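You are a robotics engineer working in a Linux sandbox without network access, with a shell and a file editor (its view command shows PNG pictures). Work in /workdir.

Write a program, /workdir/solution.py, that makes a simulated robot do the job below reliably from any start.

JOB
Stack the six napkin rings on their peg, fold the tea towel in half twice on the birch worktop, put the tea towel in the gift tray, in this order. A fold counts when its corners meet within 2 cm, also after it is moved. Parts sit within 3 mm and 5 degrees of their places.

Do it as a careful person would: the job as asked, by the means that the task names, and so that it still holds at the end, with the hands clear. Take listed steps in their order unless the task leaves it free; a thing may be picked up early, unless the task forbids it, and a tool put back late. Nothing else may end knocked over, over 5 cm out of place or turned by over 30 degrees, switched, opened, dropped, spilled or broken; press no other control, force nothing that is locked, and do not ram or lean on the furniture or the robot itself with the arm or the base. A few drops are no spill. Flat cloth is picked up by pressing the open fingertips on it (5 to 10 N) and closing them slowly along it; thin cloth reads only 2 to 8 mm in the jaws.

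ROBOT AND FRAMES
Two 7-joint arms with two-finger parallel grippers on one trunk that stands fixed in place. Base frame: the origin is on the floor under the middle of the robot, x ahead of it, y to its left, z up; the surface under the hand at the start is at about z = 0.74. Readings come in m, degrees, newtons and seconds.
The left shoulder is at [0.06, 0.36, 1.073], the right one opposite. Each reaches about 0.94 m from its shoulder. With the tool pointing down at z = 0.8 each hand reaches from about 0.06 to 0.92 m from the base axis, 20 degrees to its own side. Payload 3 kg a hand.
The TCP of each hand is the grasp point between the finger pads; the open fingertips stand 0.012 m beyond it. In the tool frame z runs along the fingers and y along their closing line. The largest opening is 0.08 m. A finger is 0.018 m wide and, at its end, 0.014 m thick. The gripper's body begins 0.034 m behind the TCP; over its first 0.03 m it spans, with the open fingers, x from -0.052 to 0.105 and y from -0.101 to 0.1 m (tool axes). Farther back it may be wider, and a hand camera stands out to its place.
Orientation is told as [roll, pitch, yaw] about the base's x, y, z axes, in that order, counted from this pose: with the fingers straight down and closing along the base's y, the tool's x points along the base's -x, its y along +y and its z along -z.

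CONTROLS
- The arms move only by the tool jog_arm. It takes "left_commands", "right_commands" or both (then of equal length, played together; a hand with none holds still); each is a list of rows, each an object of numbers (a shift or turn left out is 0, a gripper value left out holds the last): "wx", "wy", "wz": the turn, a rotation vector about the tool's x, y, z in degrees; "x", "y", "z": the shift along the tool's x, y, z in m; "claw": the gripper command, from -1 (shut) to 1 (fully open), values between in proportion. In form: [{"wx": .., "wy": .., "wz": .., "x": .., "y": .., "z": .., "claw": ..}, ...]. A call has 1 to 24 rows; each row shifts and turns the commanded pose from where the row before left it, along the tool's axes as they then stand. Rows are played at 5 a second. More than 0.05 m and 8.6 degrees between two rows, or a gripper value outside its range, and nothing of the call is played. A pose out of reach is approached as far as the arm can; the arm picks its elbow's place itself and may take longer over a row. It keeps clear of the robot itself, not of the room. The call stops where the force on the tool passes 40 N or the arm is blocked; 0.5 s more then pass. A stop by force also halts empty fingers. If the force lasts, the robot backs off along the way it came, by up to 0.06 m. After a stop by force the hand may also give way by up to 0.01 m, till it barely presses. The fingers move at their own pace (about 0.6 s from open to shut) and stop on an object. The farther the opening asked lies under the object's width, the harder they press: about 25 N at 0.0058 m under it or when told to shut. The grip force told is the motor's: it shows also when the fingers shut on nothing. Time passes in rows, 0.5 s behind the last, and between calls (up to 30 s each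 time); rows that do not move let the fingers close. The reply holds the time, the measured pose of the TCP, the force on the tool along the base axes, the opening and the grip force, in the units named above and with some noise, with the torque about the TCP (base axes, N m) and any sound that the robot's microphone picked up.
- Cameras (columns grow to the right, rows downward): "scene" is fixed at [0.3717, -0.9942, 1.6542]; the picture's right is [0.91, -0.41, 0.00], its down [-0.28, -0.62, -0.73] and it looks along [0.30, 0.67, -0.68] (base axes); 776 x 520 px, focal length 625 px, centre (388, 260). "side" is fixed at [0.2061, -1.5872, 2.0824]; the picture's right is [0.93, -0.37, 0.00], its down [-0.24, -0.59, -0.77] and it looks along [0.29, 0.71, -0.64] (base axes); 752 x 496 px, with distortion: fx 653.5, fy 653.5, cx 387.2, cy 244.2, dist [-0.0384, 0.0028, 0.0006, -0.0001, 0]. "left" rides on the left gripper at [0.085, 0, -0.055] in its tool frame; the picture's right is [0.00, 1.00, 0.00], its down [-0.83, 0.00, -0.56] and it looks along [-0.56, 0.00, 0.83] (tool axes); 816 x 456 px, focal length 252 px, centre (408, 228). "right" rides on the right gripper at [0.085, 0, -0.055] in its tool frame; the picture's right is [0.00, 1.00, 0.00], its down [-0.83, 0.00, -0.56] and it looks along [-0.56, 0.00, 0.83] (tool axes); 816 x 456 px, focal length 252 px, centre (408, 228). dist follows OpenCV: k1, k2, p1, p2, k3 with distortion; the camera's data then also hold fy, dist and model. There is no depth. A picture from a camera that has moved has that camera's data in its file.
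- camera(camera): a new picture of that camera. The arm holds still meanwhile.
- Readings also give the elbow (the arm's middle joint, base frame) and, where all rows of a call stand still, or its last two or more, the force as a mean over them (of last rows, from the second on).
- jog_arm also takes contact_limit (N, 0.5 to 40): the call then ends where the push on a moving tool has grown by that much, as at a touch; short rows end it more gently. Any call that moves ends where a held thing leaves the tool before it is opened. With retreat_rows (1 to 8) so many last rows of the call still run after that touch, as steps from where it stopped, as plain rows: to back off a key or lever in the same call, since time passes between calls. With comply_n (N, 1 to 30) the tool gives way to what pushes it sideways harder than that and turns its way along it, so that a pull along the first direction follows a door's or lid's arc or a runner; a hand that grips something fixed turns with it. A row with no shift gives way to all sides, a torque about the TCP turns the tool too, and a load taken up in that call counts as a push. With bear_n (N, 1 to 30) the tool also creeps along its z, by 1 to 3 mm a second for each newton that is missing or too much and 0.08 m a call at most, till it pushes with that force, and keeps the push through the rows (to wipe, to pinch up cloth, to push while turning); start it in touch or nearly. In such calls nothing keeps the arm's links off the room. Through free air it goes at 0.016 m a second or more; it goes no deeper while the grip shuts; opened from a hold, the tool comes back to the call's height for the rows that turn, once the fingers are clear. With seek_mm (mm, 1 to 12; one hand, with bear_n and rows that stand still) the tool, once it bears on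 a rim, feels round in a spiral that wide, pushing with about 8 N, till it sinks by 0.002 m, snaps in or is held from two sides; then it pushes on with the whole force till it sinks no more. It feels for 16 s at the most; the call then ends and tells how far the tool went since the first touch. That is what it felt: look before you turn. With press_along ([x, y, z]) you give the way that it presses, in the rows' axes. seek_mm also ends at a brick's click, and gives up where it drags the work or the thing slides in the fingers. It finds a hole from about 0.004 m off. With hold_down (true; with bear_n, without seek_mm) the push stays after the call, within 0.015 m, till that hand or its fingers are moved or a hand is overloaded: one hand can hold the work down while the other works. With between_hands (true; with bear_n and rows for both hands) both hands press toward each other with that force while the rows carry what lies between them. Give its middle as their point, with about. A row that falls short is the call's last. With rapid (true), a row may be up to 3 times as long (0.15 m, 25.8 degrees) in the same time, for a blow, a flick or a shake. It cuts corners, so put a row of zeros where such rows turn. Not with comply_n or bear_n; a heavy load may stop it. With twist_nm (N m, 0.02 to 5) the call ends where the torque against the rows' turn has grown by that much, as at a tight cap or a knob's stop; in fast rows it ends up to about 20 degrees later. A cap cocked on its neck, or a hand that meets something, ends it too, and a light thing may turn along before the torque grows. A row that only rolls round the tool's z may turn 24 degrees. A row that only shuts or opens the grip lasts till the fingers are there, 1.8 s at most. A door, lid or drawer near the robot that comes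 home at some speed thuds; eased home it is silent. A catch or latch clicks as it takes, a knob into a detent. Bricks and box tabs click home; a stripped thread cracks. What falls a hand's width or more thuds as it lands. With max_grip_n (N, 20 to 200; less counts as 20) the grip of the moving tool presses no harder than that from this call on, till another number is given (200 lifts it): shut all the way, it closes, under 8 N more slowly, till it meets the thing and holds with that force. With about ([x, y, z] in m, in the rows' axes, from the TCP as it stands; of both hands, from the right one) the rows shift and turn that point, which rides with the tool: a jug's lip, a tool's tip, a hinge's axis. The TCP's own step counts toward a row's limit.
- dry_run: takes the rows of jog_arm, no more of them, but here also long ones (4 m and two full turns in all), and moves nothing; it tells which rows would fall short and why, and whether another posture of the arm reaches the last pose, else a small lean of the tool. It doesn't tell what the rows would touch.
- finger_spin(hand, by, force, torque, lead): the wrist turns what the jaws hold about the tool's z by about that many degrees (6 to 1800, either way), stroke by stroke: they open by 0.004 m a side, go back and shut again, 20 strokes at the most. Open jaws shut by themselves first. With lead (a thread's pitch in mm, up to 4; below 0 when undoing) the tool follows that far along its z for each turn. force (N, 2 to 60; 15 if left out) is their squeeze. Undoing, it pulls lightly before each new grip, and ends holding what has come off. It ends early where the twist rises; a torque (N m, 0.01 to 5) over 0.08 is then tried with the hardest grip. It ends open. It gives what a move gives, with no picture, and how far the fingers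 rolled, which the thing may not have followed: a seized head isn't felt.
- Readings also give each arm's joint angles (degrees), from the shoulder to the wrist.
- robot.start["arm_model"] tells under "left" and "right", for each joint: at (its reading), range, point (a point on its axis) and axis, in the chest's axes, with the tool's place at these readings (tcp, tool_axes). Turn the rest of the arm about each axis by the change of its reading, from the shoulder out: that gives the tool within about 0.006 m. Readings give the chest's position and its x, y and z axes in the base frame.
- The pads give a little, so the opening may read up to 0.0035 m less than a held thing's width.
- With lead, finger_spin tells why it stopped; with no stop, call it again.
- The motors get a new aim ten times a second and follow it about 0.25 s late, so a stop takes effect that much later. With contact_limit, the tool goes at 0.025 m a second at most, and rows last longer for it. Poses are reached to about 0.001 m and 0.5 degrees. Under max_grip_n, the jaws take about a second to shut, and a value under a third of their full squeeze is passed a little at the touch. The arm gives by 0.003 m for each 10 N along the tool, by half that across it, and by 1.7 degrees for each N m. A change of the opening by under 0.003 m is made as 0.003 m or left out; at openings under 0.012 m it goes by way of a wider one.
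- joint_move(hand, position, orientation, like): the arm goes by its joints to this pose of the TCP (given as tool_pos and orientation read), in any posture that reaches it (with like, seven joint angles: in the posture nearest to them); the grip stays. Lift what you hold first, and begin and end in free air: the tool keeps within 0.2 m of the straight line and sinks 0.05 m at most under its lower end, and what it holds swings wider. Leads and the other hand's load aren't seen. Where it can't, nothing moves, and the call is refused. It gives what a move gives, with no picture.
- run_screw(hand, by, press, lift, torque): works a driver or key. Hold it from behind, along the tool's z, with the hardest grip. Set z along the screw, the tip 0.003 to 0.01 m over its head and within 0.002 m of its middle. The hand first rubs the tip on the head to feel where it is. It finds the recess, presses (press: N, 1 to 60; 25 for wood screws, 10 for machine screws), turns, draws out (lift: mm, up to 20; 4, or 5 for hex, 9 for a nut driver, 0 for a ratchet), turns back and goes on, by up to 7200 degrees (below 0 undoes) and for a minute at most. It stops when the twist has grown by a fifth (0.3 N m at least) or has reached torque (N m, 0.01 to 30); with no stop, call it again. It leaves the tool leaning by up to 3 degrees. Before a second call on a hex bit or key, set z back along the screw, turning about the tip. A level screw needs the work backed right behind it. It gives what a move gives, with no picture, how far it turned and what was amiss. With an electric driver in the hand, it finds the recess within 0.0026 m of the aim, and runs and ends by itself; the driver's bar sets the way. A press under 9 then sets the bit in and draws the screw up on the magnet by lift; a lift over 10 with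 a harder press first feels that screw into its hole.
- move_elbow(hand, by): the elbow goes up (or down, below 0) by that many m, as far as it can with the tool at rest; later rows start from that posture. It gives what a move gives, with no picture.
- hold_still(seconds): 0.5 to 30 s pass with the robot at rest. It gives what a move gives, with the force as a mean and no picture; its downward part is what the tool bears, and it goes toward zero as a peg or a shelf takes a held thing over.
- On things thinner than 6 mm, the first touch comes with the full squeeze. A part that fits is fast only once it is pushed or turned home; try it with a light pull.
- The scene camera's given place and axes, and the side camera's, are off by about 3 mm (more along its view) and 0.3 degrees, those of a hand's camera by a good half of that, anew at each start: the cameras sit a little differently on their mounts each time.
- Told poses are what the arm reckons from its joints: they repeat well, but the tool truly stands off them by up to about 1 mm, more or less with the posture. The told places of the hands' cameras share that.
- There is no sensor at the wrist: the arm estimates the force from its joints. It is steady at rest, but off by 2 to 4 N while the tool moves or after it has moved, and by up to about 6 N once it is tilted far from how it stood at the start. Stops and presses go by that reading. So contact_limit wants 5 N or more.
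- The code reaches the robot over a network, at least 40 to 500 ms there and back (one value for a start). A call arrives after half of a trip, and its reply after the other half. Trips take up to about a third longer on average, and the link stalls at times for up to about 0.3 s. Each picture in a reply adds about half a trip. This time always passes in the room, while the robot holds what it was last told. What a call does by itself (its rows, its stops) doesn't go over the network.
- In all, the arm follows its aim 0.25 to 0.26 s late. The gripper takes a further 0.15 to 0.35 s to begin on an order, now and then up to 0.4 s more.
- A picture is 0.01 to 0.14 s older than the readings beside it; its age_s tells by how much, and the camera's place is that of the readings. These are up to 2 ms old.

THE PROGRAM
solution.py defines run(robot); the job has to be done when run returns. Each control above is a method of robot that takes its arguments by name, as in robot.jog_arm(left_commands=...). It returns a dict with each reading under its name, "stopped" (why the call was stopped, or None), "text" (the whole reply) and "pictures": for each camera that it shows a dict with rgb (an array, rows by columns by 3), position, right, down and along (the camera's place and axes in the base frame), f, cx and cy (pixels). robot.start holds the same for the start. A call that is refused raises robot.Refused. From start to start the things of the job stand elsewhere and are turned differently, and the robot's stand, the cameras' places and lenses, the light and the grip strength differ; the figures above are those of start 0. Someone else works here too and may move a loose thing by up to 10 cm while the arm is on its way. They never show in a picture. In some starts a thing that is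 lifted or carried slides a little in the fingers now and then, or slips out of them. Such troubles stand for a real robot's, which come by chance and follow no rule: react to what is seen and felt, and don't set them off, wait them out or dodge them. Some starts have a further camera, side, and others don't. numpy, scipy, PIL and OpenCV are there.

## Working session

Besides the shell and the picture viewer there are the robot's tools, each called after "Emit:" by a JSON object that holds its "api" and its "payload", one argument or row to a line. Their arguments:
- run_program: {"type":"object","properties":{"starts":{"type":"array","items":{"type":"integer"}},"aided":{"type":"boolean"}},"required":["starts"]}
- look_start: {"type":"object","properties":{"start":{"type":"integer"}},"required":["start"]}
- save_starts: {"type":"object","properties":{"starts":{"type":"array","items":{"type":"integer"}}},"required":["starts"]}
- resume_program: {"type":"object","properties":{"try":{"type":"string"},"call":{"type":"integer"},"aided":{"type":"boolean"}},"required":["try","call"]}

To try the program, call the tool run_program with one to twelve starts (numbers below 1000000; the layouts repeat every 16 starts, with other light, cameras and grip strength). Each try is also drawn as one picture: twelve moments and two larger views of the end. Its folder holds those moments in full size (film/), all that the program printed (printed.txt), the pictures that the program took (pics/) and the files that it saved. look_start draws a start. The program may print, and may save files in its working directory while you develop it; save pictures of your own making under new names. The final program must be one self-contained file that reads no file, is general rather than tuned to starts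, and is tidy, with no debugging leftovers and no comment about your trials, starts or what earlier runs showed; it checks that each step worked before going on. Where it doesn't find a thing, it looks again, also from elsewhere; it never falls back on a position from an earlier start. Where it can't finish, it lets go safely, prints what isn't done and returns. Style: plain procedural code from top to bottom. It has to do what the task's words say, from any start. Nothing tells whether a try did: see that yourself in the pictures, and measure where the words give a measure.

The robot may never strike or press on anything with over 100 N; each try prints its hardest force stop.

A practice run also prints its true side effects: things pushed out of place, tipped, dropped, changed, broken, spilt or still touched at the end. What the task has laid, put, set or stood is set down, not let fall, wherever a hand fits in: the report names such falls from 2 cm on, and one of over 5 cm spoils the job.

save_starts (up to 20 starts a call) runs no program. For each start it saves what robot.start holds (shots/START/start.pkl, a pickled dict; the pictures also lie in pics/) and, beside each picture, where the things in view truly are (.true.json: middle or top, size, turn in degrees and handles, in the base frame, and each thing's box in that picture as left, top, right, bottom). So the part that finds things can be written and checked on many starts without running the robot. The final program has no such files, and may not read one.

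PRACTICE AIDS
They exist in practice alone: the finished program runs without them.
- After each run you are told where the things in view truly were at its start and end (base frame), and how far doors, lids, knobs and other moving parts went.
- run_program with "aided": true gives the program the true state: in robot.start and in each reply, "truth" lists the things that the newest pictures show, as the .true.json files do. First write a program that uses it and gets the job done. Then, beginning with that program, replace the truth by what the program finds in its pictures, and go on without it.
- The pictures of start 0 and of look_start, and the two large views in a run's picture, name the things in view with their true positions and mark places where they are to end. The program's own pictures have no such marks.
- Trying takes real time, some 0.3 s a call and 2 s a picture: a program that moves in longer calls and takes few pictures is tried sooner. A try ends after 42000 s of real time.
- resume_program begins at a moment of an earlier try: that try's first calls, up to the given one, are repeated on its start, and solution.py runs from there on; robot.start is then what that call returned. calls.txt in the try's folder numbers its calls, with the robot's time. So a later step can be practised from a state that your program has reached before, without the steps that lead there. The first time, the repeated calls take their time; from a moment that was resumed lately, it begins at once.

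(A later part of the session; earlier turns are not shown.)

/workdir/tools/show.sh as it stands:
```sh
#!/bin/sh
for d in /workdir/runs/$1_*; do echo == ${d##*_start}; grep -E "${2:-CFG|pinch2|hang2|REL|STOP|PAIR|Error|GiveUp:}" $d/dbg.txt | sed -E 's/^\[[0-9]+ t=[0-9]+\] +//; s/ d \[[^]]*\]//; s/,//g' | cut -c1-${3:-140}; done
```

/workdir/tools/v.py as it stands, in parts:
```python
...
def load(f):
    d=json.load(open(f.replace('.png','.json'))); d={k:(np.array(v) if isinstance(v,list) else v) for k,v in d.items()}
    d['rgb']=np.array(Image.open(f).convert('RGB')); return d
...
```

Emit:
{"api": "run_program", "payload": {
  "starts": [800,801,802,803,804,807,808,811,812,815],
  "aided": true
}}

```text
start 800: the program ran to its end; ended at 184 s after 108 calls; force stops 0; side effects: none; picture: runs/026_start800/film.png
truly, at the start (base frame, m): napkin ring middle [0.39, 0.337, 0.757], turned 148.0 degrees; napkin ring middle [0.395, 0.437, 0.754], turned 158.0 degrees; napkin ring middle [0.504, 0.313, 0.758], turned -130.0 degrees; napkin ring middle [0.493, 0.432, 0.758], turned 113.0 degrees; napkin ring middle [0.608, 0.269, 0.757], turned 7.0 degrees; napkin ring middle [0.564, 0.432, 0.758], turned -92.0 degrees; tea towel middle [0.677, 0.07, 0.741], its own corners [[0.897, 0.261, 0.741], [0.569, 0.334, 0.75], [0.465, -0.113, 0.741], [0.792, -0.187, 0.741]], 100% lying open; birch worktop top [0.748, -0.01, 0.74], turned -90.0 degrees; gift tray top [0.568, -0.409, 0.744], turned -91.0 degrees; wooden peg middle [0.67, 0.355, 0.818], turned -90.0 degrees; ring board middle [0.553, 0.355, 0.744], turned -90.0 degrees; gift tray middle [0.568, -0.409, 0.752], turned -91.0 degrees
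truly, at the end (base frame, m): napkin ring middle [0.39, 0.337, 0.757], turned 148.0 degrees; napkin ring middle [0.395, 0.437, 0.754], turned 158.0 degrees; napkin ring middle [0.669, 0.354, 0.792], turned -129.0 degrees; napkin ring middle [0.67, 0.354, 0.828], turned 53.0 degrees; napkin ring middle [0.669, 0.355, 0.81], turned -34.0 degrees; napkin ring middle [0.67, 0.355, 0.774], turned -91.0 degrees; tea towel middle [0.662, -0.004, 0.741], its own corners [[0.883, 0.185, 0.741], [0.558, 0.263, 0.741], [0.447, -0.184, 0.741], [0.775, -0.262, 0.741]], 100% lying open; birch worktop top [0.748, -0.01, 0.74], turned -90.0 degrees; gift tray top [0.568, -0.409, 0.744], turned -91.0 degrees; ring board middle [0.553, 0.355, 0.744], turned -90.0 degrees; wooden peg middle [0.669, 0.355, 0.818], turned -90.0 degrees; gift tray middle [0.568, -0.409, 0.752], turned -91.0 degrees
Not done: stacking the rings, folding the towel, putting the towel in the tray, because a hand cannot get to its place (stopped in row 2 (left hand): the arm was blocked (forearm on something outside); the commanded pose is now the measured one).

start 801: the program ran to its end; ended at 303 s after 187 calls; force stops 0; side effects: none; picture: runs/026_start801/film.png
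truly, at the start (base frame, m): napkin ring middle [0.289, 0.271, 0.757], turned -130.0 degrees; napkin ring middle [0.307, 0.39, 0.755], turned 133.0 degrees; napkin ring middle [0.438, 0.257, 0.758], turned 174.0 degrees; napkin ring middle [0.404, 0.347, 0.758], turned -60.0 degrees; napkin ring middle [0.511, 0.219, 0.756], turned -48.0 degrees; napkin ring middle [0.57, 0.392, 0.756], turned 92.0 degrees; tea towel middle [0.688, 0.034, 0.742], its own corners [[0.859, 0.268, 0.741], [0.526, 0.261, 0.768], [0.522, -0.19, 0.741], [0.851, -0.191, 0.757]], 100% lying open; birch worktop top [0.648, -0.06, 0.74], turned -90.0 degrees; gift tray top [0.48, -0.49, 0.744], turned -101.0 degrees; wooden peg middle [0.57, 0.305, 0.818], turned -90.0 degrees; ring board middle [0.453, 0.305, 0.744], turned -90.0 degrees; card leaflet middle [0.942, -0.06, 0.873], turned -90.0 degrees
truly, at the end (base frame, m): napkin ring middle [0.569, 0.305, 0.864], turned -131.0 degrees; napkin ring middle [0.57, 0.305, 0.846], turned 169.0 degrees; napkin ring middle [0.569, 0.306, 0.81], turned 104.0 degrees; napkin ring middle [0.57, 0.306, 0.828], turned -20.0 degrees; napkin ring middle [0.569, 0.304, 0.792], turned 35.0 degrees; napkin ring middle [0.57, 0.305, 0.774], turned -165.0 degrees; tea towel middle [0.537, 0.048, 0.745], its own corners [[0.708, 0.136, 0.743], [0.371, 0.13, 0.743], [0.37, 0.135, 0.741], [0.707, 0.138, 0.741]], 37% lying open; birch worktop top [0.648, -0.06, 0.74], turned -90.0 degrees; gift tray top [0.48, -0.49, 0.744], turned -101.0 degrees; card leaflet middle [0.942, -0.06, 0.873], turned -90.0 degrees; wooden peg middle [0.569, 0.305, 0.818], turned -90.0 degrees; ring board middle [0.453, 0.305, 0.744], turned -90.0 degrees
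Not done: folding the towel, putting the towel in the tray, because the towel cannot be carried to its place (None).

start 802: the program ran to its end; ended at 275 s after 175 calls; force stops 0; side effects: none; picture: runs/026_start802/film.png
truly, at the start (base frame, m): napkin ring middle [0.29, 0.265, 0.757], turned 12.0 degrees; napkin ring middle [0.484, 0.213, 0.756], turned -96.0 degrees; napkin ring middle [0.41, 0.219, 0.757], turned 134.0 degrees; napkin ring middle [0.358, 0.365, 0.758], turned -51.0 degrees; napkin ring middle [0.546, 0.211, 0.755], turned 87.0 degrees; napkin ring middle [0.484, 0.363, 0.758], turned -107.0 degrees; tea towel middle [0.603, 0.044, 0.742], its own corners [[0.751, 0.294, 0.741], [0.417, 0.26, 0.75], [0.458, -0.196, 0.741], [0.793, -0.165, 0.741]], 100% lying open; birch worktop top [0.648, -0.06, 0.74], turned -90.0 degrees; gift tray top [0.512, -0.494, 0.744], turned -91.0 degrees; wooden peg middle [0.57, 0.303, 0.819], turned -90.0 degrees; ring board middle [0.453, 0.305, 0.744], turned -90.0 degrees
truly, at the end (base frame, m): napkin ring middle [0.568, 0.303, 0.864], turned 10.0 degrees; napkin ring middle [0.568, 0.303, 0.828], turned -98.0 degrees; napkin ring middle [0.569, 0.303, 0.792], turned -143.0 degrees; napkin ring middle [0.568, 0.303, 0.846], turned -102.0 degrees; napkin ring middle [0.568, 0.303, 0.81], turned 84.0 degrees; napkin ring middle [0.569, 0.303, 0.774], turned -99.0 degrees; tea towel middle [0.614, -0.07, 0.741], its own corners [[0.762, 0.18, 0.741], [0.429, 0.149, 0.741], [0.47, -0.309, 0.741], [0.805, -0.279, 0.741]], 100% lying open; birch worktop top [0.648, -0.06, 0.74], turned -90.0 degrees; gift tray top [0.512, -0.494, 0.744], turned -91.0 degrees; wooden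 peg middle [0.569, 0.303, 0.818], turned -91.0 degrees; ring board middle [0.453, 0.305, 0.744], turned -90.0 degrees; gift tray middle [0.512, -0.494, 0.752], turned -91.0 degrees
Not done: folding the towel, putting the towel in the tray, because a hand cannot get to its place (stopped in row 1 (left hand): the arm was blocked (forearm on something outside); the commanded pose is now the measured one).

start 803: the program ran to its end; ended at 270 s after 152 calls; force stops 0; side effects: none; picture: runs/026_start803/film.png
truly, at the start (base frame, m): napkin ring middle [0.427, 0.313, 0.758], turned 89.0 degrees; napkin ring middle [0.413, 0.426, 0.758], turned -155.0 degrees; napkin ring middle [0.504, 0.313, 0.758], turned -130.0 degrees; napkin ring middle [0.504, 0.397, 0.758], turned -60.0 degrees; napkin ring middle [0.576, 0.33, 0.759], turned 26.0 degrees; napkin ring middle [0.621, 0.439, 0.757], turned -83.0 degrees; tea towel middle [0.707, 0.111, 0.742], its own corners [[0.919, 0.31, 0.741], [0.589, 0.371, 0.75], [0.501, -0.08, 0.741], [0.832, -0.143, 0.741]], 100% lying open; birch worktop top [0.748, -0.01, 0.74], turned -90.0 degrees; gift tray top [0.612, -0.445, 0.744], turned -95.0 degrees; wooden peg middle [0.636, 0.34, 0.82], turned -84.0 degrees; ring board middle [0.553, 0.355, 0.744], turned -90.0 degrees
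truly, at the end (base frame, m): napkin ring middle [0.633, 0.339, 0.846], turned 15.0 degrees; napkin ring middle [0.413, 0.426, 0.758], turned -155.0 degrees; napkin ring middle [0.633, 0.338, 0.81], turned -132.0 degrees; napkin ring middle [0.633, 0.339, 0.828], turned -121.0 degrees; napkin ring middle [0.633, 0.339, 0.792], turned 17.0 degrees; napkin ring middle [0.635, 0.34, 0.774], turned 0.0 degrees; tea towel middle [0.681, -0.024, 0.741], its own corners [[0.892, 0.176, 0.741], [0.567, 0.239, 0.741], [0.477, -0.212, 0.741], [0.807, -0.277, 0.741]], 100% lying open; birch worktop top [0.748, -0.01, 0.74], turned -90.0 degrees; gift tray top [0.612, -0.445, 0.744], turned -95.0 degrees; ring board middle [0.553, 0.355, 0.744], turned -90.0 degrees; wooden peg middle [0.634, 0.339, 0.818], turned -82.0 degrees; gift tray middle [0.612, -0.445, 0.752], turned -95.0 degrees
Not done: stacking the rings, folding the towel, putting the towel in the tray, because a hand cannot get to its place (stopped in row 2 (left hand): the arm was blocked (forearm on something outside); the commanded pose is now the measured one).

start 804: the program ran to its end; ended at 354 s after 236 calls; force stops 0; side effects: pressed on wallx+ with the arm or base; picture: runs/026_start804/film.png
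truly, at the start (base frame, m): napkin ring middle [0.356, 0.382, 0.758], turned 85.0 degrees; napkin ring middle [0.375, 0.461, 0.758], turned -79.0 degrees; napkin ring middle [0.453, 0.389, 0.758], turned 52.0 degrees; napkin ring middle [0.452, 0.468, 0.758], turned 40.0 degrees; napkin ring middle [0.519, 0.308, 0.755], turned -48.0 degrees; napkin ring middle [0.389, 0.31, 0.754], turned -151.0 degrees; tea towel middle [0.645, 0.144, 0.742], its own corners [[0.82, 0.376, 0.741], [0.484, 0.38, 0.75], [0.475, -0.079, 0.741], [0.811, -0.085, 0.741]], 100% lying open; birch worktop top [0.698, 0.04, 0.74], turned -90.0 degrees; gift tray top [0.581, -0.399, 0.744], turned -83.0 degrees; wooden peg middle [0.619, 0.398, 0.819], turned -94.0 degrees; ring board middle [0.503, 0.405, 0.744], turned -90.0 degrees; card leaflet middle [0.992, 0.04, 0.873], turned -90.0 degrees
truly, at the end (base frame, m): napkin ring middle [0.618, 0.399, 0.864], turned 17.0 degrees; napkin ring middle [0.618, 0.399, 0.828], turned -158.0 degrees; napkin ring middle [0.617, 0.398, 0.774], turned 55.0 degrees; napkin ring middle [0.617, 0.398, 0.792], turned -17.0 degrees; napkin ring middle [0.618, 0.399, 0.81], turned -50.0 degrees; napkin ring middle [0.617, 0.398, 0.846], turned -144.0 degrees; tea towel middle [0.534, 0.022, 0.742], its own corners [[0.706, 0.13, 0.743], [0.37, 0.13, 0.743], [0.367, 0.136, 0.741], [0.705, 0.132, 0.741]], 53% lying open; birch worktop top [0.698, 0.04, 0.74], turned -90.0 degrees; gift tray top [0.581, -0.399, 0.744], turned -83.0 degrees; wooden peg middle [0.617, 0.399, 0.818], turned -93.0 degrees; ring board middle [0.503, 0.405, 0.744], turned -90.0 degrees; gift tray middle [0.581, -0.399, 0.752], turned -83.0 degrees
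Not done: folding the towel, putting the towel in the tray, because a hand cannot get to its place (stopped in row 1 (left hand): the arm was blocked (forearm on something outside); the commanded pose is now the measured one).

start 807: the program ran to its end; ended at 318 s after 183 calls; force stops 0; side effects: none; picture: runs/026_start807/film.png
truly, at the start (base frame, m): napkin ring middle [0.359, 0.253, 0.758], turned -152.0 degrees; napkin ring middle [0.354, 0.367, 0.758], turned 29.0 degrees; napkin ring middle [0.454, 0.263, 0.758], turned -130.0 degrees; napkin ring middle [0.455, 0.347, 0.758], turned -61.0 degrees; napkin ring middle [0.579, 0.217, 0.757], turned -15.0 degrees; napkin ring middle [0.598, 0.391, 0.756], turned -46.0 degrees; tea towel middle [0.646, 0.064, 0.742], its own corners [[0.816, 0.3, 0.741], [0.48, 0.297, 0.75], [0.481, -0.163, 0.741], [0.817, -0.161, 0.741]], 100% lying open; birch worktop top [0.698, -0.06, 0.74], turned -90.0 degrees; gift tray top [0.504, -0.473, 0.744], turned -101.0 degrees; wooden peg middle [0.614, 0.282, 0.82], turned -97.0 degrees; ring board middle [0.503, 0.305, 0.744], turned -90.0 degrees; gift tray middle [0.504, -0.473, 0.752], turned -101.0 degrees
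truly, at the end (base frame, m): napkin ring middle [0.614, 0.283, 0.846], turned -80.0 degrees; napkin ring middle [0.613, 0.282, 0.864], turned 10.0 degrees; napkin ring middle [0.613, 0.282, 0.792], turned 150.0 degrees; napkin ring middle [0.615, 0.282, 0.81], turned -105.0 degrees; napkin ring middle [0.615, 0.281, 0.828], turned -14.0 degrees; napkin ring middle [0.614, 0.282, 0.774], turned 56.0 degrees; tea towel middle [0.534, 0.052, 0.744], its own corners [[0.706, 0.126, 0.743], [0.37, 0.13, 0.743], [0.368, 0.136, 0.741], [0.706, 0.128, 0.741]], 35% lying open; birch worktop top [0.698, -0.06, 0.74], turned -90.0 degrees; gift tray top [0.504, -0.473, 0.744], turned -101.0 degrees; wooden peg middle [0.614, 0.282, 0.818], turned -96.0 degrees; card leaflet middle [0.992, -0.06, 0.873], turned -90.0 degrees; ring board middle [0.503, 0.305, 0.744], turned -90.0 degrees
Not done: folding the towel, putting the towel in the tray, because the towel cannot be carried to its place (None).

start 808: the program ran to its end; ended at 24 s after 17 calls; force stops 0; side effects: none; picture: runs/026_start808/film.png
truly, at the start (base frame, m): napkin ring middle [0.307, 0.413, 0.758], turned -69.0 degrees; napkin ring middle [0.29, 0.497, 0.757], turned -50.0 degrees; napkin ring middle [0.415, 0.412, 0.758], turned 127.0 degrees; napkin ring middle [0.397, 0.544, 0.755], turned -93.0 degrees; napkin ring middle [0.509, 0.369, 0.758], turned 179.0 degrees; napkin ring middle [0.482, 0.497, 0.758], turned 80.0 degrees; tea towel middle [0.604, 0.188, 0.741], its own corners [[0.824, 0.378, 0.741], [0.497, 0.452, 0.75], [0.391, 0.005, 0.741], [0.718, -0.071, 0.741]], 100% lying open; birch worktop top [0.648, 0.09, 0.74], turned -90.0 degrees; gift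 tray top [0.483, -0.333, 0.744], turned -81.0 degrees; wooden peg middle [0.554, 0.444, 0.819], turned -94.0 degrees; ring board middle [0.453, 0.455, 0.744], turned -90.0 degrees
truly, at the end (base frame, m): napkin ring middle [0.307, 0.413, 0.758], turned -69.0 degrees; napkin ring middle [0.29, 0.497, 0.757], turned -50.0 degrees; napkin ring middle [0.415, 0.412, 0.758], turned 127.0 degrees; napkin ring middle [0.397, 0.544, 0.755], turned -93.0 degrees; napkin ring middle [0.509, 0.369, 0.758], turned 179.0 degrees; napkin ring middle [0.482, 0.497, 0.758], turned 80.0 degrees; tea towel middle [0.604, 0.188, 0.741], its own corners [[0.824, 0.378, 0.741], [0.497, 0.452, 0.75], [0.391, 0.005, 0.741], [0.718, -0.071, 0.741]], 100% lying open; birch worktop top [0.648, 0.09, 0.74], turned -90.0 degrees; gift tray top [0.483, -0.333, 0.744], turned -81.0 degrees; gift tray middle [0.483, -0.333, 0.752], turned -81.0 degrees; wooden peg middle [0.554, 0.444, 0.819], turned -94.0 degrees; ring board middle [0.453, 0.455, 0.744], turned -90.0 degrees
Not done: stacking the rings, folding the towel, putting the towel in the tray, because the peg on its board was not found.

start 811: the program ran to its end; ended at 296 s after 194 calls; force stops 0; side effects: none; picture: runs/026_start811/film.png
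truly, at the start (base frame, m): napkin ring middle [0.39, 0.25, 0.757], turned -177.0 degrees; napkin ring middle [0.388, 0.387, 0.754], turned 5.0 degrees; napkin ring middle [0.503, 0.22, 0.757], turned -115.0 degrees; napkin ring middle [0.451, 0.359, 0.758], turned 85.0 degrees; napkin ring middle [0.596, 0.217, 0.757], turned 147.0 degrees; napkin ring middle [0.617, 0.394, 0.755], turned -157.0 degrees; tea towel middle [0.705, 0.051, 0.742], its own corners [[0.899, 0.268, 0.741], [0.565, 0.299, 0.75], [0.517, -0.157, 0.741], [0.851, -0.191, 0.741]], 100% lying open; birch worktop top [0.748, -0.06, 0.74], turned -90.0 degrees; gift tray top [0.559, -0.47, 0.744], turned -84.0 degrees; wooden peg middle [0.664, 0.285, 0.82], turned -91.0 degrees; ring board middle [0.553, 0.305, 0.744], turned -90.0 degrees; gift tray middle [0.559, -0.47, 0.752], turned -84.0 degrees
truly, at the end (base frame, m): napkin ring middle [0.662, 0.287, 0.846], turned -177.0 degrees; napkin ring middle [0.662, 0.286, 0.864], turned 80.0 degrees; napkin ring middle [0.663, 0.286, 0.792], turned -26.0 degrees; napkin ring middle [0.662, 0.286, 0.828], turned 56.0 degrees; napkin ring middle [0.663, 0.286, 0.81], turned -143.0 degrees; napkin ring middle [0.664, 0.287, 0.774], turned 121.0 degrees; tea towel middle [0.54, 0.052, 0.744], its own corners [[0.709, 0.134, 0.743], [0.373, 0.127, 0.743], [0.371, 0.131, 0.741], [0.708, 0.137, 0.741]], 36% lying open; birch worktop top [0.748, -0.06, 0.74], turned -90.0 degrees; gift tray top [0.559, -0.47, 0.744], turned -84.0 degrees; wooden peg middle [0.663, 0.286, 0.818], turned -91.0 degrees; ring board middle [0.553, 0.305, 0.744], turned -90.0 degrees; card leaflet middle [1.042, -0.06, 0.873], turned -90.0 degrees
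Not done: folding the towel, putting the towel in the tray, because the towel cannot be carried to its place (None).

start 812: the program ran to its end; ended at 454 s after 264 calls; force stops 0; side effects: none; picture: runs/026_start812/film.png
truly, at the start (base frame, m): napkin ring middle [0.355, 0.416, 0.758], turned -118.0 degrees; napkin ring middle [0.354, 0.53, 0.756], turned -72.0 degrees; napkin ring middle [0.454, 0.413, 0.758], turned -130.0 degrees; napkin ring middle [0.43, 0.545, 0.755], turned -129.0 degrees; napkin ring middle [0.532, 0.413, 0.758], turned 10.0 degrees; napkin ring middle [0.563, 0.548, 0.755], turned 91.0 degrees; tea towel middle [0.687, 0.198, 0.741], its own corners [[0.912, 0.383, 0.741], [0.585, 0.464, 0.75], [0.469, 0.022, 0.741], [0.795, -0.063, 0.741]], 100% lying open; birch worktop top [0.698, 0.09, 0.74], turned -90.0 degrees; gift tray top [0.518, -0.337, 0.744], turned -98.0 degrees; ring board middle [0.503, 0.455, 0.744], turned -90.0 degrees; wooden peg middle [0.647, 0.46, 0.819], turned -117.0 degrees
truly, at the end (base frame, m): napkin ring middle [0.646, 0.459, 0.846], turned 164.0 degrees; napkin ring middle [0.647, 0.459, 0.864], turned -18.0 degrees; napkin ring middle [0.646, 0.46, 0.81], turned -141.0 degrees; napkin ring middle [0.646, 0.46, 0.828], turned 154.0 degrees; napkin ring middle [0.648, 0.459, 0.792], turned -38.0 degrees; napkin ring middle [0.647, 0.459, 0.774], turned -175.0 degrees; tea towel middle [0.482, -0.375, 0.748], its own corners [[0.601, -0.305, 0.745], [0.584, -0.327, 0.75], [0.593, -0.303, 0.748], [0.596, -0.297, 0.747]], 25% lying open; birch worktop top [0.698, 0.09, 0.74], turned -90.0 degrees; gift tray top [0.518, -0.337, 0.744], turned -98.0 degrees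; gift tray middle [0.518, -0.337, 0.752], turned -98.0 degrees; wooden peg middle [0.647, 0.459, 0.818], turned -116.0 degrees; ring board middle [0.503, 0.455, 0.744], turned -90.0 degrees
truly, parts that move: pink box inner wall turns from 90 (shut) to 0 (open) degrees: 0 at the start, 0 to 0 on the way, 0 at the end; pink box right front ear turns from 90 (shut) to 0 (open) degrees: -0 at the start, -0 to -0 on the way, -0 at the end; pink box wall top turns from 90 (shut) to 0 (open) degrees: -0 at the start, -0 to -0 on the way, -0 at the end
Done: the rings are on the peg and the folded towel lies in the tray.

start 815: the program ran to its end; ended at 282 s after 184 calls; force stops 0; side effects: none; picture: runs/026_start815/film.png
truly, at the start (base frame, m): napkin ring middle [0.326, 0.229, 0.754], turned 1.0 degrees; napkin ring middle [0.408, 0.23, 0.758], turned -162.0 degrees; napkin ring middle [0.493, 0.27, 0.759], turned 40.0 degrees; napkin ring middle [0.428, 0.371, 0.758], turned 22.0 degrees; napkin ring middle [0.595, 0.214, 0.756], turned -114.0 degrees; napkin ring middle [0.524, 0.398, 0.755], turned 9.0 degrees; tea towel middle [0.635, 0.043, 0.742], its own corners [[0.834, 0.255, 0.741], [0.501, 0.295, 0.75], [0.442, -0.161, 0.741], [0.776, -0.202, 0.741]], 100% lying open; birch worktop top [0.698, -0.06, 0.74], turned -90.0 degrees; gift tray top [0.481, -0.414, 0.744], turned -92.0 degrees; wooden peg middle [0.615, 0.294, 0.819], turned -90.0 degrees; ring board middle [0.503, 0.305, 0.744], turned -90.0 degrees; gift tray middle [0.481, -0.414, 0.752], turned -92.0 degrees
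truly, at the end (base frame, m): napkin ring middle [0.615, 0.296, 0.864], turned -9.0 degrees; napkin ring middle [0.616, 0.297, 0.846], turned -161.0 degrees; napkin ring middle [0.615, 0.296, 0.792], turned 85.0 degrees; napkin ring middle [0.616, 0.295, 0.828], turned -34.0 degrees; napkin ring middle [0.616, 0.295, 0.81], turned -115.0 degrees; napkin ring middle [0.615, 0.296, 0.774], turned -51.0 degrees; tea towel middle [0.538, 0.052, 0.745], its own corners [[0.709, 0.112, 0.743], [0.375, 0.111, 0.743], [0.372, 0.116, 0.741], [0.709, 0.113, 0.741]], 30% lying open; birch worktop top [0.698, -0.06, 0.74], turned -90.0 degrees; gift tray top [0.481, -0.414, 0.744], turned -92.0 degrees; wooden peg middle [0.616, 0.296, 0.818], turned -90.0 degrees; card leaflet middle [0.992, -0.06, 0.873], turned -90.0 degrees; ring board middle [0.503, 0.305, 0.744], turned -90.0 degrees
Not done: folding the towel, putting the towel in the tray, because the towel cannot be carried to its place (None).
```

```bash
cd /workdir; tools/show.sh 026 "STOP|PAIR|pinch|REL|grip|posture|PRESS|Error|SOUND" 150 | sed 's/the commanded pose is now the measured one//' | cut -c1-170; python3 - <<'E'
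import pickle,numpy as np,glob
for d in sorted(glob.glob('runs/026_*')):
    L=pickle.load(open(d+'/log.pkl','rb')); R=[l for l in L if 'left_elbow' in l[3]]
    i=[k for k,l in enumerate(R) if l[3].get('stopped') and 'blocked' in l[3]['stopped']]
    if i:
        print(d[-3:])
        for l in R[i[0]-4:i[0]+1]: r=l[3]; print('  ',l[0],l[1],np.round(r['left_tool_pos'],2),np.round(r['left_orientation']),np.round(r['left_elbow'],2),np.round(r['left_joint angles']))
E
```

```text
== 800
posture 6.0 [0.213 0.346 1.361]
posture 66.0 [0.2061 0.229 1.3341]
STOP jog_arm {'contact_limit': 8} stopped in row 3 (left hand): the force on the tool changed by as much as was asked; the commanded pose now lies on 
STOP jog_arm {} stopped in row 7 (left hand): the arm was blocked (forearm on something outside);  [0.4388 0
STOP jog_arm {} stopped in row 2 (left hand): the arm was blocked;  [0.4369 0.3357 0.9491] [0.9 0.4 -1.4] [0
STOP jog_arm {} stopped in row 2 (left hand): the arm was blocked (forearm on something outside);  [0.4243 0
== 801
posture 6.0 [0.2129 0.3482 1.3612]
posture 66.0 [0.2071 0.2291 1.3341]
STOP jog_arm {} stopped in row 12 (left hand): the arm was blocked (forearm on something outside);  [0.5694 
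posture 6.0 [0.2129 0.3451 1.3608]
pinch1 across [-211 -213 208 208] along [34 -304 -305 32] z [1 1 1 1] w [2.2 2.2]
== 802
posture 6.0 [0.213 0.3448 1.361]
posture 66.0 [0.207 0.229 1.3339]
STOP jog_arm {} stopped in row 6 (left hand): the arm was blocked (forearm on something outside);  [0.4969 0
STOP jog_arm {} stopped in row 6 (left hand): the arm was blocked (forearm on something outside);  [0.4965 0
STOP jog_arm {} stopped in row 4 (left hand): the arm was blocked (forearm on something outside);  [0.3633 0
STOP jog_arm {'contact_limit': 8} stopped in row 2 (left hand): the arm was blocked (forearm on something outside); the commanded pose is now the meas
STOP jog_arm {'contact_limit': 6} stopped in row 7 (left hand): the force on the tool changed by as much as was asked; the commanded pose now lies on 
STOP jog_arm {} stopped in row 2 (left hand): the arm was blocked (forearm on something outside);  [0.5251 0
STOP jog_arm {} stopped in row 1 (left hand): the arm was blocked (forearm on something outside);  [0.5238 0
== 803
posture 6.0 [0.213 0.3469 1.3611]
posture 66.0 [0.2069 0.2301 1.3341]
STOP jog_arm {} stopped in row 4 (left hand): the held thing left the tool;  [0.5725 0.2338 0.8534] [-0.4 1.
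STOP jog_arm {'contact_limit': 8} stopped in row 2 (left hand): the force on the tool changed by as much as was asked; the commanded pose now lies on 
STOP jog_arm {} stopped in row 4 (left hand): the held thing left the tool;  [0.4243 0.3227 0.8485] [-2.6 3.
STOP jog_arm {} stopped in row 6 (left hand): the arm was blocked;  [0.4682 0.4112 0.9494] [-2.9 2.2 -0.5] [
STOP jog_arm {} stopped in row 3 (left hand): the arm was blocked;  [0.4389 0.3994 0.9646] [-0.6 0.9 -0.3] [
STOP jog_arm {} stopped in row 2 (left hand): the arm was blocked (forearm on something outside);  [0.4349 0
== 804
posture 6.0 [0.213 0.3461 1.3611]
posture 66.0 [0.207 0.229 1.334]
STOP jog_arm {} stopped in row 5 (left hand): the held thing left the tool;  [0.4564 0.3962 0.8884] [-0.1 0.
STOP jog_arm {} stopped in row 7 (left hand): the held thing left the tool;  [0.4056 0.2589 0.9471] [0.3 0.8
posture 66.0 [0.2068 0.2299 1.3341]
STOP jog_arm {'contact_limit': 8} stopped in row 2 (left hand): the force on the tool changed by as much as was asked; the commanded pose now lies on 
STOP jog_arm {} stopped in row 3 (left hand): the held thing left the tool;  [0.3962 0.2838 0.8202] [0.0 -1.
STOP jog_arm {'contact_limit': 8} stopped in row 3 (left hand): the force on the tool changed by as much as was asked; the commanded pose now lies on 
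posture 6.0 [0.213 0.3448 1.3611]
pinch1 across [-210 -212 212 210] along [33 -304 -305 32] z [1 1 1 1] w [2.1 2.1]
PAIR c0-c3 [1 -2] c1-c2 [3 -6]
STOP jog_arm {} stopped in row 13 (left hand): the arm was blocked (forearm on something outside);  [0.473 0
STOP jog_arm {} stopped in row 1 (left hand): the arm was blocked (forearm on something outside);  [0.4612 0
== 807
posture 6.0 [0.213 0.349 1.3609]
posture 66.0 [0.207 0.2291 1.334]
STOP jog_arm {} stopped in row 10 (left hand): the arm was blocked (forearm on something outside);  [0.5758 
posture 6.0 [0.213 0.3452 1.3613]
pinch1 across [-209 -213 211 209] along [33 -303 -307 31] z [1 1 1 1] w [2.2 2.2]
== 808
posture 6.0 [0.2132 0.3451 1.361]
== 811
posture 6.0 [0.213 0.348 1.3609]
posture 66.0 [0.2068 0.2291 1.334]
STOP jog_arm {} stopped in row 3 (left hand): the arm was blocked;  [0.3876 0.394 0.7853] [-0.8 -0.5 1.9] [0
STOP jog_arm {'contact_limit': 8} stopped in row 2 (left hand): the arm was blocked;  [0.3881 0.3816 0.7829]
STOP jog_arm {} stopped in row 3 (left hand): the arm was blocked (forearm on something outside);  [0.3879 0
STOP jog_arm {'contact_limit': 8} stopped in row 2 (left hand): the arm was blocked;  [0.3885 0.3858 0.8007]
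posture 6.0 [0.2131 0.3439 1.3612]
pinch1 across [-211 -210 209 209] along [31 -306 -308 30] z [1 1 1 1] w [2.1 2.1]
== 812
posture 6.0 [0.213 0.3461 1.361]
posture 66.0 [0.206 0.2289 1.3338]
posture 66.0 [0.207 0.229 1.3342]
STOP jog_arm {} stopped in row 4 (left hand): the held thing left the tool;  [0.4579 0.4191 0.8542] [0.9 0.1
posture 6.0 [0.213 0.344 1.3612]
pinch1 across [-215 -216 207 208] along [33 -304 -308 29] z [1 1 1 1] w [2.2 2.1]
PAIR c0-c3 [2 -4] c1-c2 [3 -6]
pinch2 across [136 -125 -130 138] along [26 27 32 27] z [3 3 1 1] w [6.9 10.9]
REL free long [-7 -5 5 6] side [4 -1 -2 0] max 14 top 21
grip True 8.1
REL end long [4 -20 5 11] side [7 -7 -1 1] max 32 top 33
== 815
posture 6.0 [0.2129 0.3479 1.3611]
posture 66.0 [0.207 0.2292 1.333]
STOP jog_arm {} stopped in row 3 (left hand): the arm was blocked;  [0.4292 0.3776 0.7891] [-0.1 0.3 0.4] [0
STOP jog_arm {'contact_limit': 8} stopped in row 2 (left hand): the arm was blocked (forearm on something outside); the commanded pose is now the meas
posture 6.0 [0.2129 0.3439 1.3608]
pinch1 across [-214 -214 208 208] along [32 -305 -308 29] z [1 1 1 1] w [2.3 2.0]
STOP jog_arm {} stopped in row 1 (left hand): the arm was blocked (arm near the other arm);  [0.6737 0.0287 
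800
   98 jog_arm [0.67 0.35 0.86] [2. 8. 0.] [0.28 0.23 1.27] [ 42.  41. -46. 106.  32.  56. -19.]
   99 jog_arm [0.67 0.35 0.86] [2. 8. 0.] [0.28 0.23 1.27] [ 42.  41. -46. 106.  32.  56. -19.]
   100 jog_arm [0.67 0.36 0.93] [2. 8. 0.] [0.26 0.24 1.3 ] [ 46.  34. -52. 105.  27.  63. -17.]
   101 jog_arm [0.63 0.35 0.95] [ 0.  0. -0.] [0.2  0.27 1.35] [ 57.  21. -58. 122.  23.  50. -16.]
   104 jog_arm [0.44 0.33 0.95] [ 1. -2.  0.] [0.05 0.48 1.38] [ 53. -28. -53. 157. -35.  44.  29.]
801
   36 jog_arm [0.66 0.3  1.  ] [-0. -0.  0.] [0.21 0.35 1.36] [  2.  13.   4. 112.  -1.  55.   6.]
   37 joint_move [0.66 0.3  1.  ] [0. 0. 0.] [0.21 0.23 1.33] [ 64.  29. -65. 110.  30.  61. -14.]
   38 jog_arm [0.38 0.38 1.  ] [-0.  7. -0.] [-0.01  0.18  1.34] [ 129.   45. -132.  158.   32.   68.  -31.]
   40 jog_arm [0.53 0.3  1.  ] [0. 0. 0.] [0.09 0.23 1.37] [ 112.   24. -107.  136.   28.   55.  -14.]
   43 jog_arm [0.57 0.39 0.96] [ -3.  -3. -80.] [0.16 0.43 1.38] [ 103.  -12. -106.  132.  -11.   48.  -76.]
802
   36 jog_arm [0.66 0.3  1.  ] [0. 0. 0.] [0.21 0.35 1.36] [  2.  14.   4. 112.  -1.  55.   6.]
   37 joint_move [0.66 0.3  1.  ] [-0.  0.  0.] [0.21 0.23 1.33] [ 64.  29. -65. 110.  30.  61. -14.]
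   38 jog_arm [0.38 0.38 1.  ] [ 0.  8. -0.] [-0.01  0.18  1.34] [ 129.   44. -132.  157.   32.   68.  -30.]
   40 jog_arm [0.53 0.3  1.  ] [-0.  0.  0.] [0.09 0.23 1.37] [ 112.   24. -107.  137.   29.   55.  -14.]
   43 jog_arm [0.5  0.39 0.88] [ -9.   5. -10.] [0.16 0.42 1.38] [ 111.   -9. -117.  145.   -1.   38.  -15.]
803
   142 jog_arm [0.63 0.34 0.86] [-0.  5.  0.] [0.26 0.23 1.3 ] [ 48.  35. -48. 116.  34.  50. -20.]
   143 jog_arm [0.63 0.34 0.86] [-0.  5.  0.] [0.26 0.23 1.3 ] [ 48.  35. -48. 116.  34.  50. -20.]
   144 jog_arm [0.63 0.34 0.94] [-0.  5.  0.] [0.22 0.25 1.33] [ 53.  27. -55. 115.  27.  58. -16.]
   145 jog_arm [0.59 0.34 0.95] [ 0. -0. -0.] [0.17 0.28 1.37] [ 67.  15. -65. 129.  19.  46. -11.]
   148 jog_arm [0.47 0.41 0.95] [-4. -0. -0.] [0.06 0.47 1.38] [ 49. -22. -60. 151. -23.  43.   8.]
804
   228 jog_arm [ 0.67 -0.08  0.77] [ 0. -0. -0.] [0.38 0.29 1.07] [ -1.  85.  69.  65. -76.  73.  61.]
   229 jog_arm [ 0.67 -0.08  0.77] [ 0. -0. -0.] [0.38 0.29 1.07] [ -1.  85.  69.  65. -76.  73.  61.]
   230 jog_arm [ 0.67 -0.11  0.8 ] [ 0. -0. -0.] [0.37 0.26 1.08] [  5.  82.  67.  59. -71.  74.  60.]
   232 jog_arm [ 0.67 -0.11  0.95] [ 0. -0. -0.] [0.36 0.26 1.15] [  4.  71.  72.  58. -65.  85.  58.]
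   233 jog_arm [0.47 0.16 1.08] [ 0. -0. -0.] [0.23 0.57 1.26] [-67.  61. 113. 130. -54.  87.  67.]
807
   36 jog_arm [0.66 0.3  1.  ] [-0.  0.  0.] [0.21 0.35 1.36] [  3.  14.   2. 111.  -0.  55.   6.]
   37 joint_move [0.66 0.3  1.  ] [0. 0. 0.] [0.21 0.23 1.33] [ 64.  29. -66. 110.  30.  61. -14.]
   38 jog_arm [0.38 0.38 1.  ] [-0.  7. -0.] [-0.01  0.18  1.34] [ 129.   45. -132.  158.   32.   68.  -31.]
   40 jog_arm [0.53 0.3  1.  ] [0. 1. 0.] [0.09 0.23 1.37] [ 112.   24. -107.  137.   29.   55.  -14.]
   43 jog_arm [0.58 0.37 0.97] [ -3.  -2. -62.] [0.16 0.42 1.38] [ 106.  -11. -107.  131.   -9.   48.  -57.]
811
   115 jog_arm [0.67 0.29 0.86] [ 1. 23.  0.] [0.3  0.2  1.22] [ 46.  54. -53.  89.  39.  83. -16.]
   116 jog_arm [0.67 0.29 0.94] [ 0. 22.  0.] [0.29 0.21 1.25] [ 48.  48. -56.  87.  35.  89. -15.]
   117 jog_arm [0.62 0.29 0.95] [ 0. -0.  0.] [0.18 0.2  1.33] [ 76.  32. -72. 121.  38.  54. -18.]
   120 jog_arm [0.39 0.4  0.83] [ -1.  -8. -80.] [0.14 0.36 1.39] [ 117.    2. -121.  166.   34.   18. -117.]
   122 jog_arm [0.39 0.39 0.79] [ -2.  -9. -80.] [0.18 0.43 1.37] [ 129.  -13. -140.  166.    9.    6. -100.]
815
   83 jog_arm [0.62 0.3  0.86] [-1.  3.  0.] [0.24 0.2  1.3 ] [ 58.  36. -53. 121.  42.  48. -21.]
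   84 jog_arm [0.62 0.3  0.94] [-1.  3. -0.] [0.2  0.23 1.34] [ 66.  27. -63. 120.  32.  54. -16.]
   85 jog_arm [0.57 0.3  0.95] [-0. -0. -0.] [0.15 0.26 1.37] [ 84.  18. -77. 132.  24.  46. -11.]
   88 jog_arm [0.43 0.39 0.83] [ -1. -10. -80.] [0.16 0.4  1.38] [ 120.   -6. -126.  160.   20.   18. -104.]
   90 jog_arm [0.43 0.38 0.79] [  0.  -9. -80.] [0.2  0.43 1.36] [ 136.  -15. -144.  160.    3.    7.  -92.]
```

```bash
cd /workdir; ls; ls src tools runs | head -120; cat build.sh; wc -l src/*
```

```text
build.sh
exp
old
pics
runs
shots
solution.py
src
start0
tools
view
runs:
002_start0
003_start10
004_start10
005_start10
006_start10
007_start10
008_start10
009_start10
010_start10
011_start10
012_start10
013_start10
015_start1
015_start2
016_start1
016_start10
016_start3
016_start7
017_start3
018_start32
018_start33
018_start34
018_start35
018_start36
018_start37
018_start38
018_start39
019_start33
019_start42
019_start46
019_start58
020_start106
020_start110
020_start122
020_start126
020_start138
020_start142
020_start154
020_start158
020_start170
020_start174
020_start186
020_start190
021_start202
021_start206
021_start218
021_start222
021_start234
021_start238
021_start250
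021_start254
021_start266
021_start270
021_start282
021_start286
022_start298
022_start302
022_start314
022_start318
022_start330
022_start334
022_start346
022_start350
022_start362
022_start366
022_start378
022_start382
023_start394
023_start398
023_start410
023_start414
023_start426
023_start430
023_start442
023_start446
023_start458
023_start462
023_start474
023_start478
024_start490
024_start494
024_start506
024_start510
024_start522
024_start526
024_start538
024_start542
024_start554
024_start558
024_start570
024_start574
025_start586
025_start590
025_start602
025_start606
025_start618
025_start622
025_start634
025_start638
025_start650
025_start654
025_start666
025_start670
026_start800
026_start801
026_start802
026_start803
026_start804
026_start807
026_start808
026_start811
026_start812
026_start815

src:
a_head.py
b_vision.py
c_flat.py
d_motion.py
#!/bin/sh
cd /workdir
cat src/[a-z]_*.py > solution.py
if [ "$1" != final ]; then cat src/dbg.py >> solution.py; fi
if [ -n "$2" ]; then cat $2 >> solution.py; fi
python3 -c "import ast;ast.parse(open('solution.py').read())"; wc -l solution.py
  100 src/a_head.py
  251 src/b_vision.py
  169 src/c_flat.py
  105 src/d_motion.py
  112 src/dbg.py
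  227 src/e_rings.py
  142 src/f_cloth.py
  210 src/g_towel.py
   39 src/z_run.py
 1355 total
```

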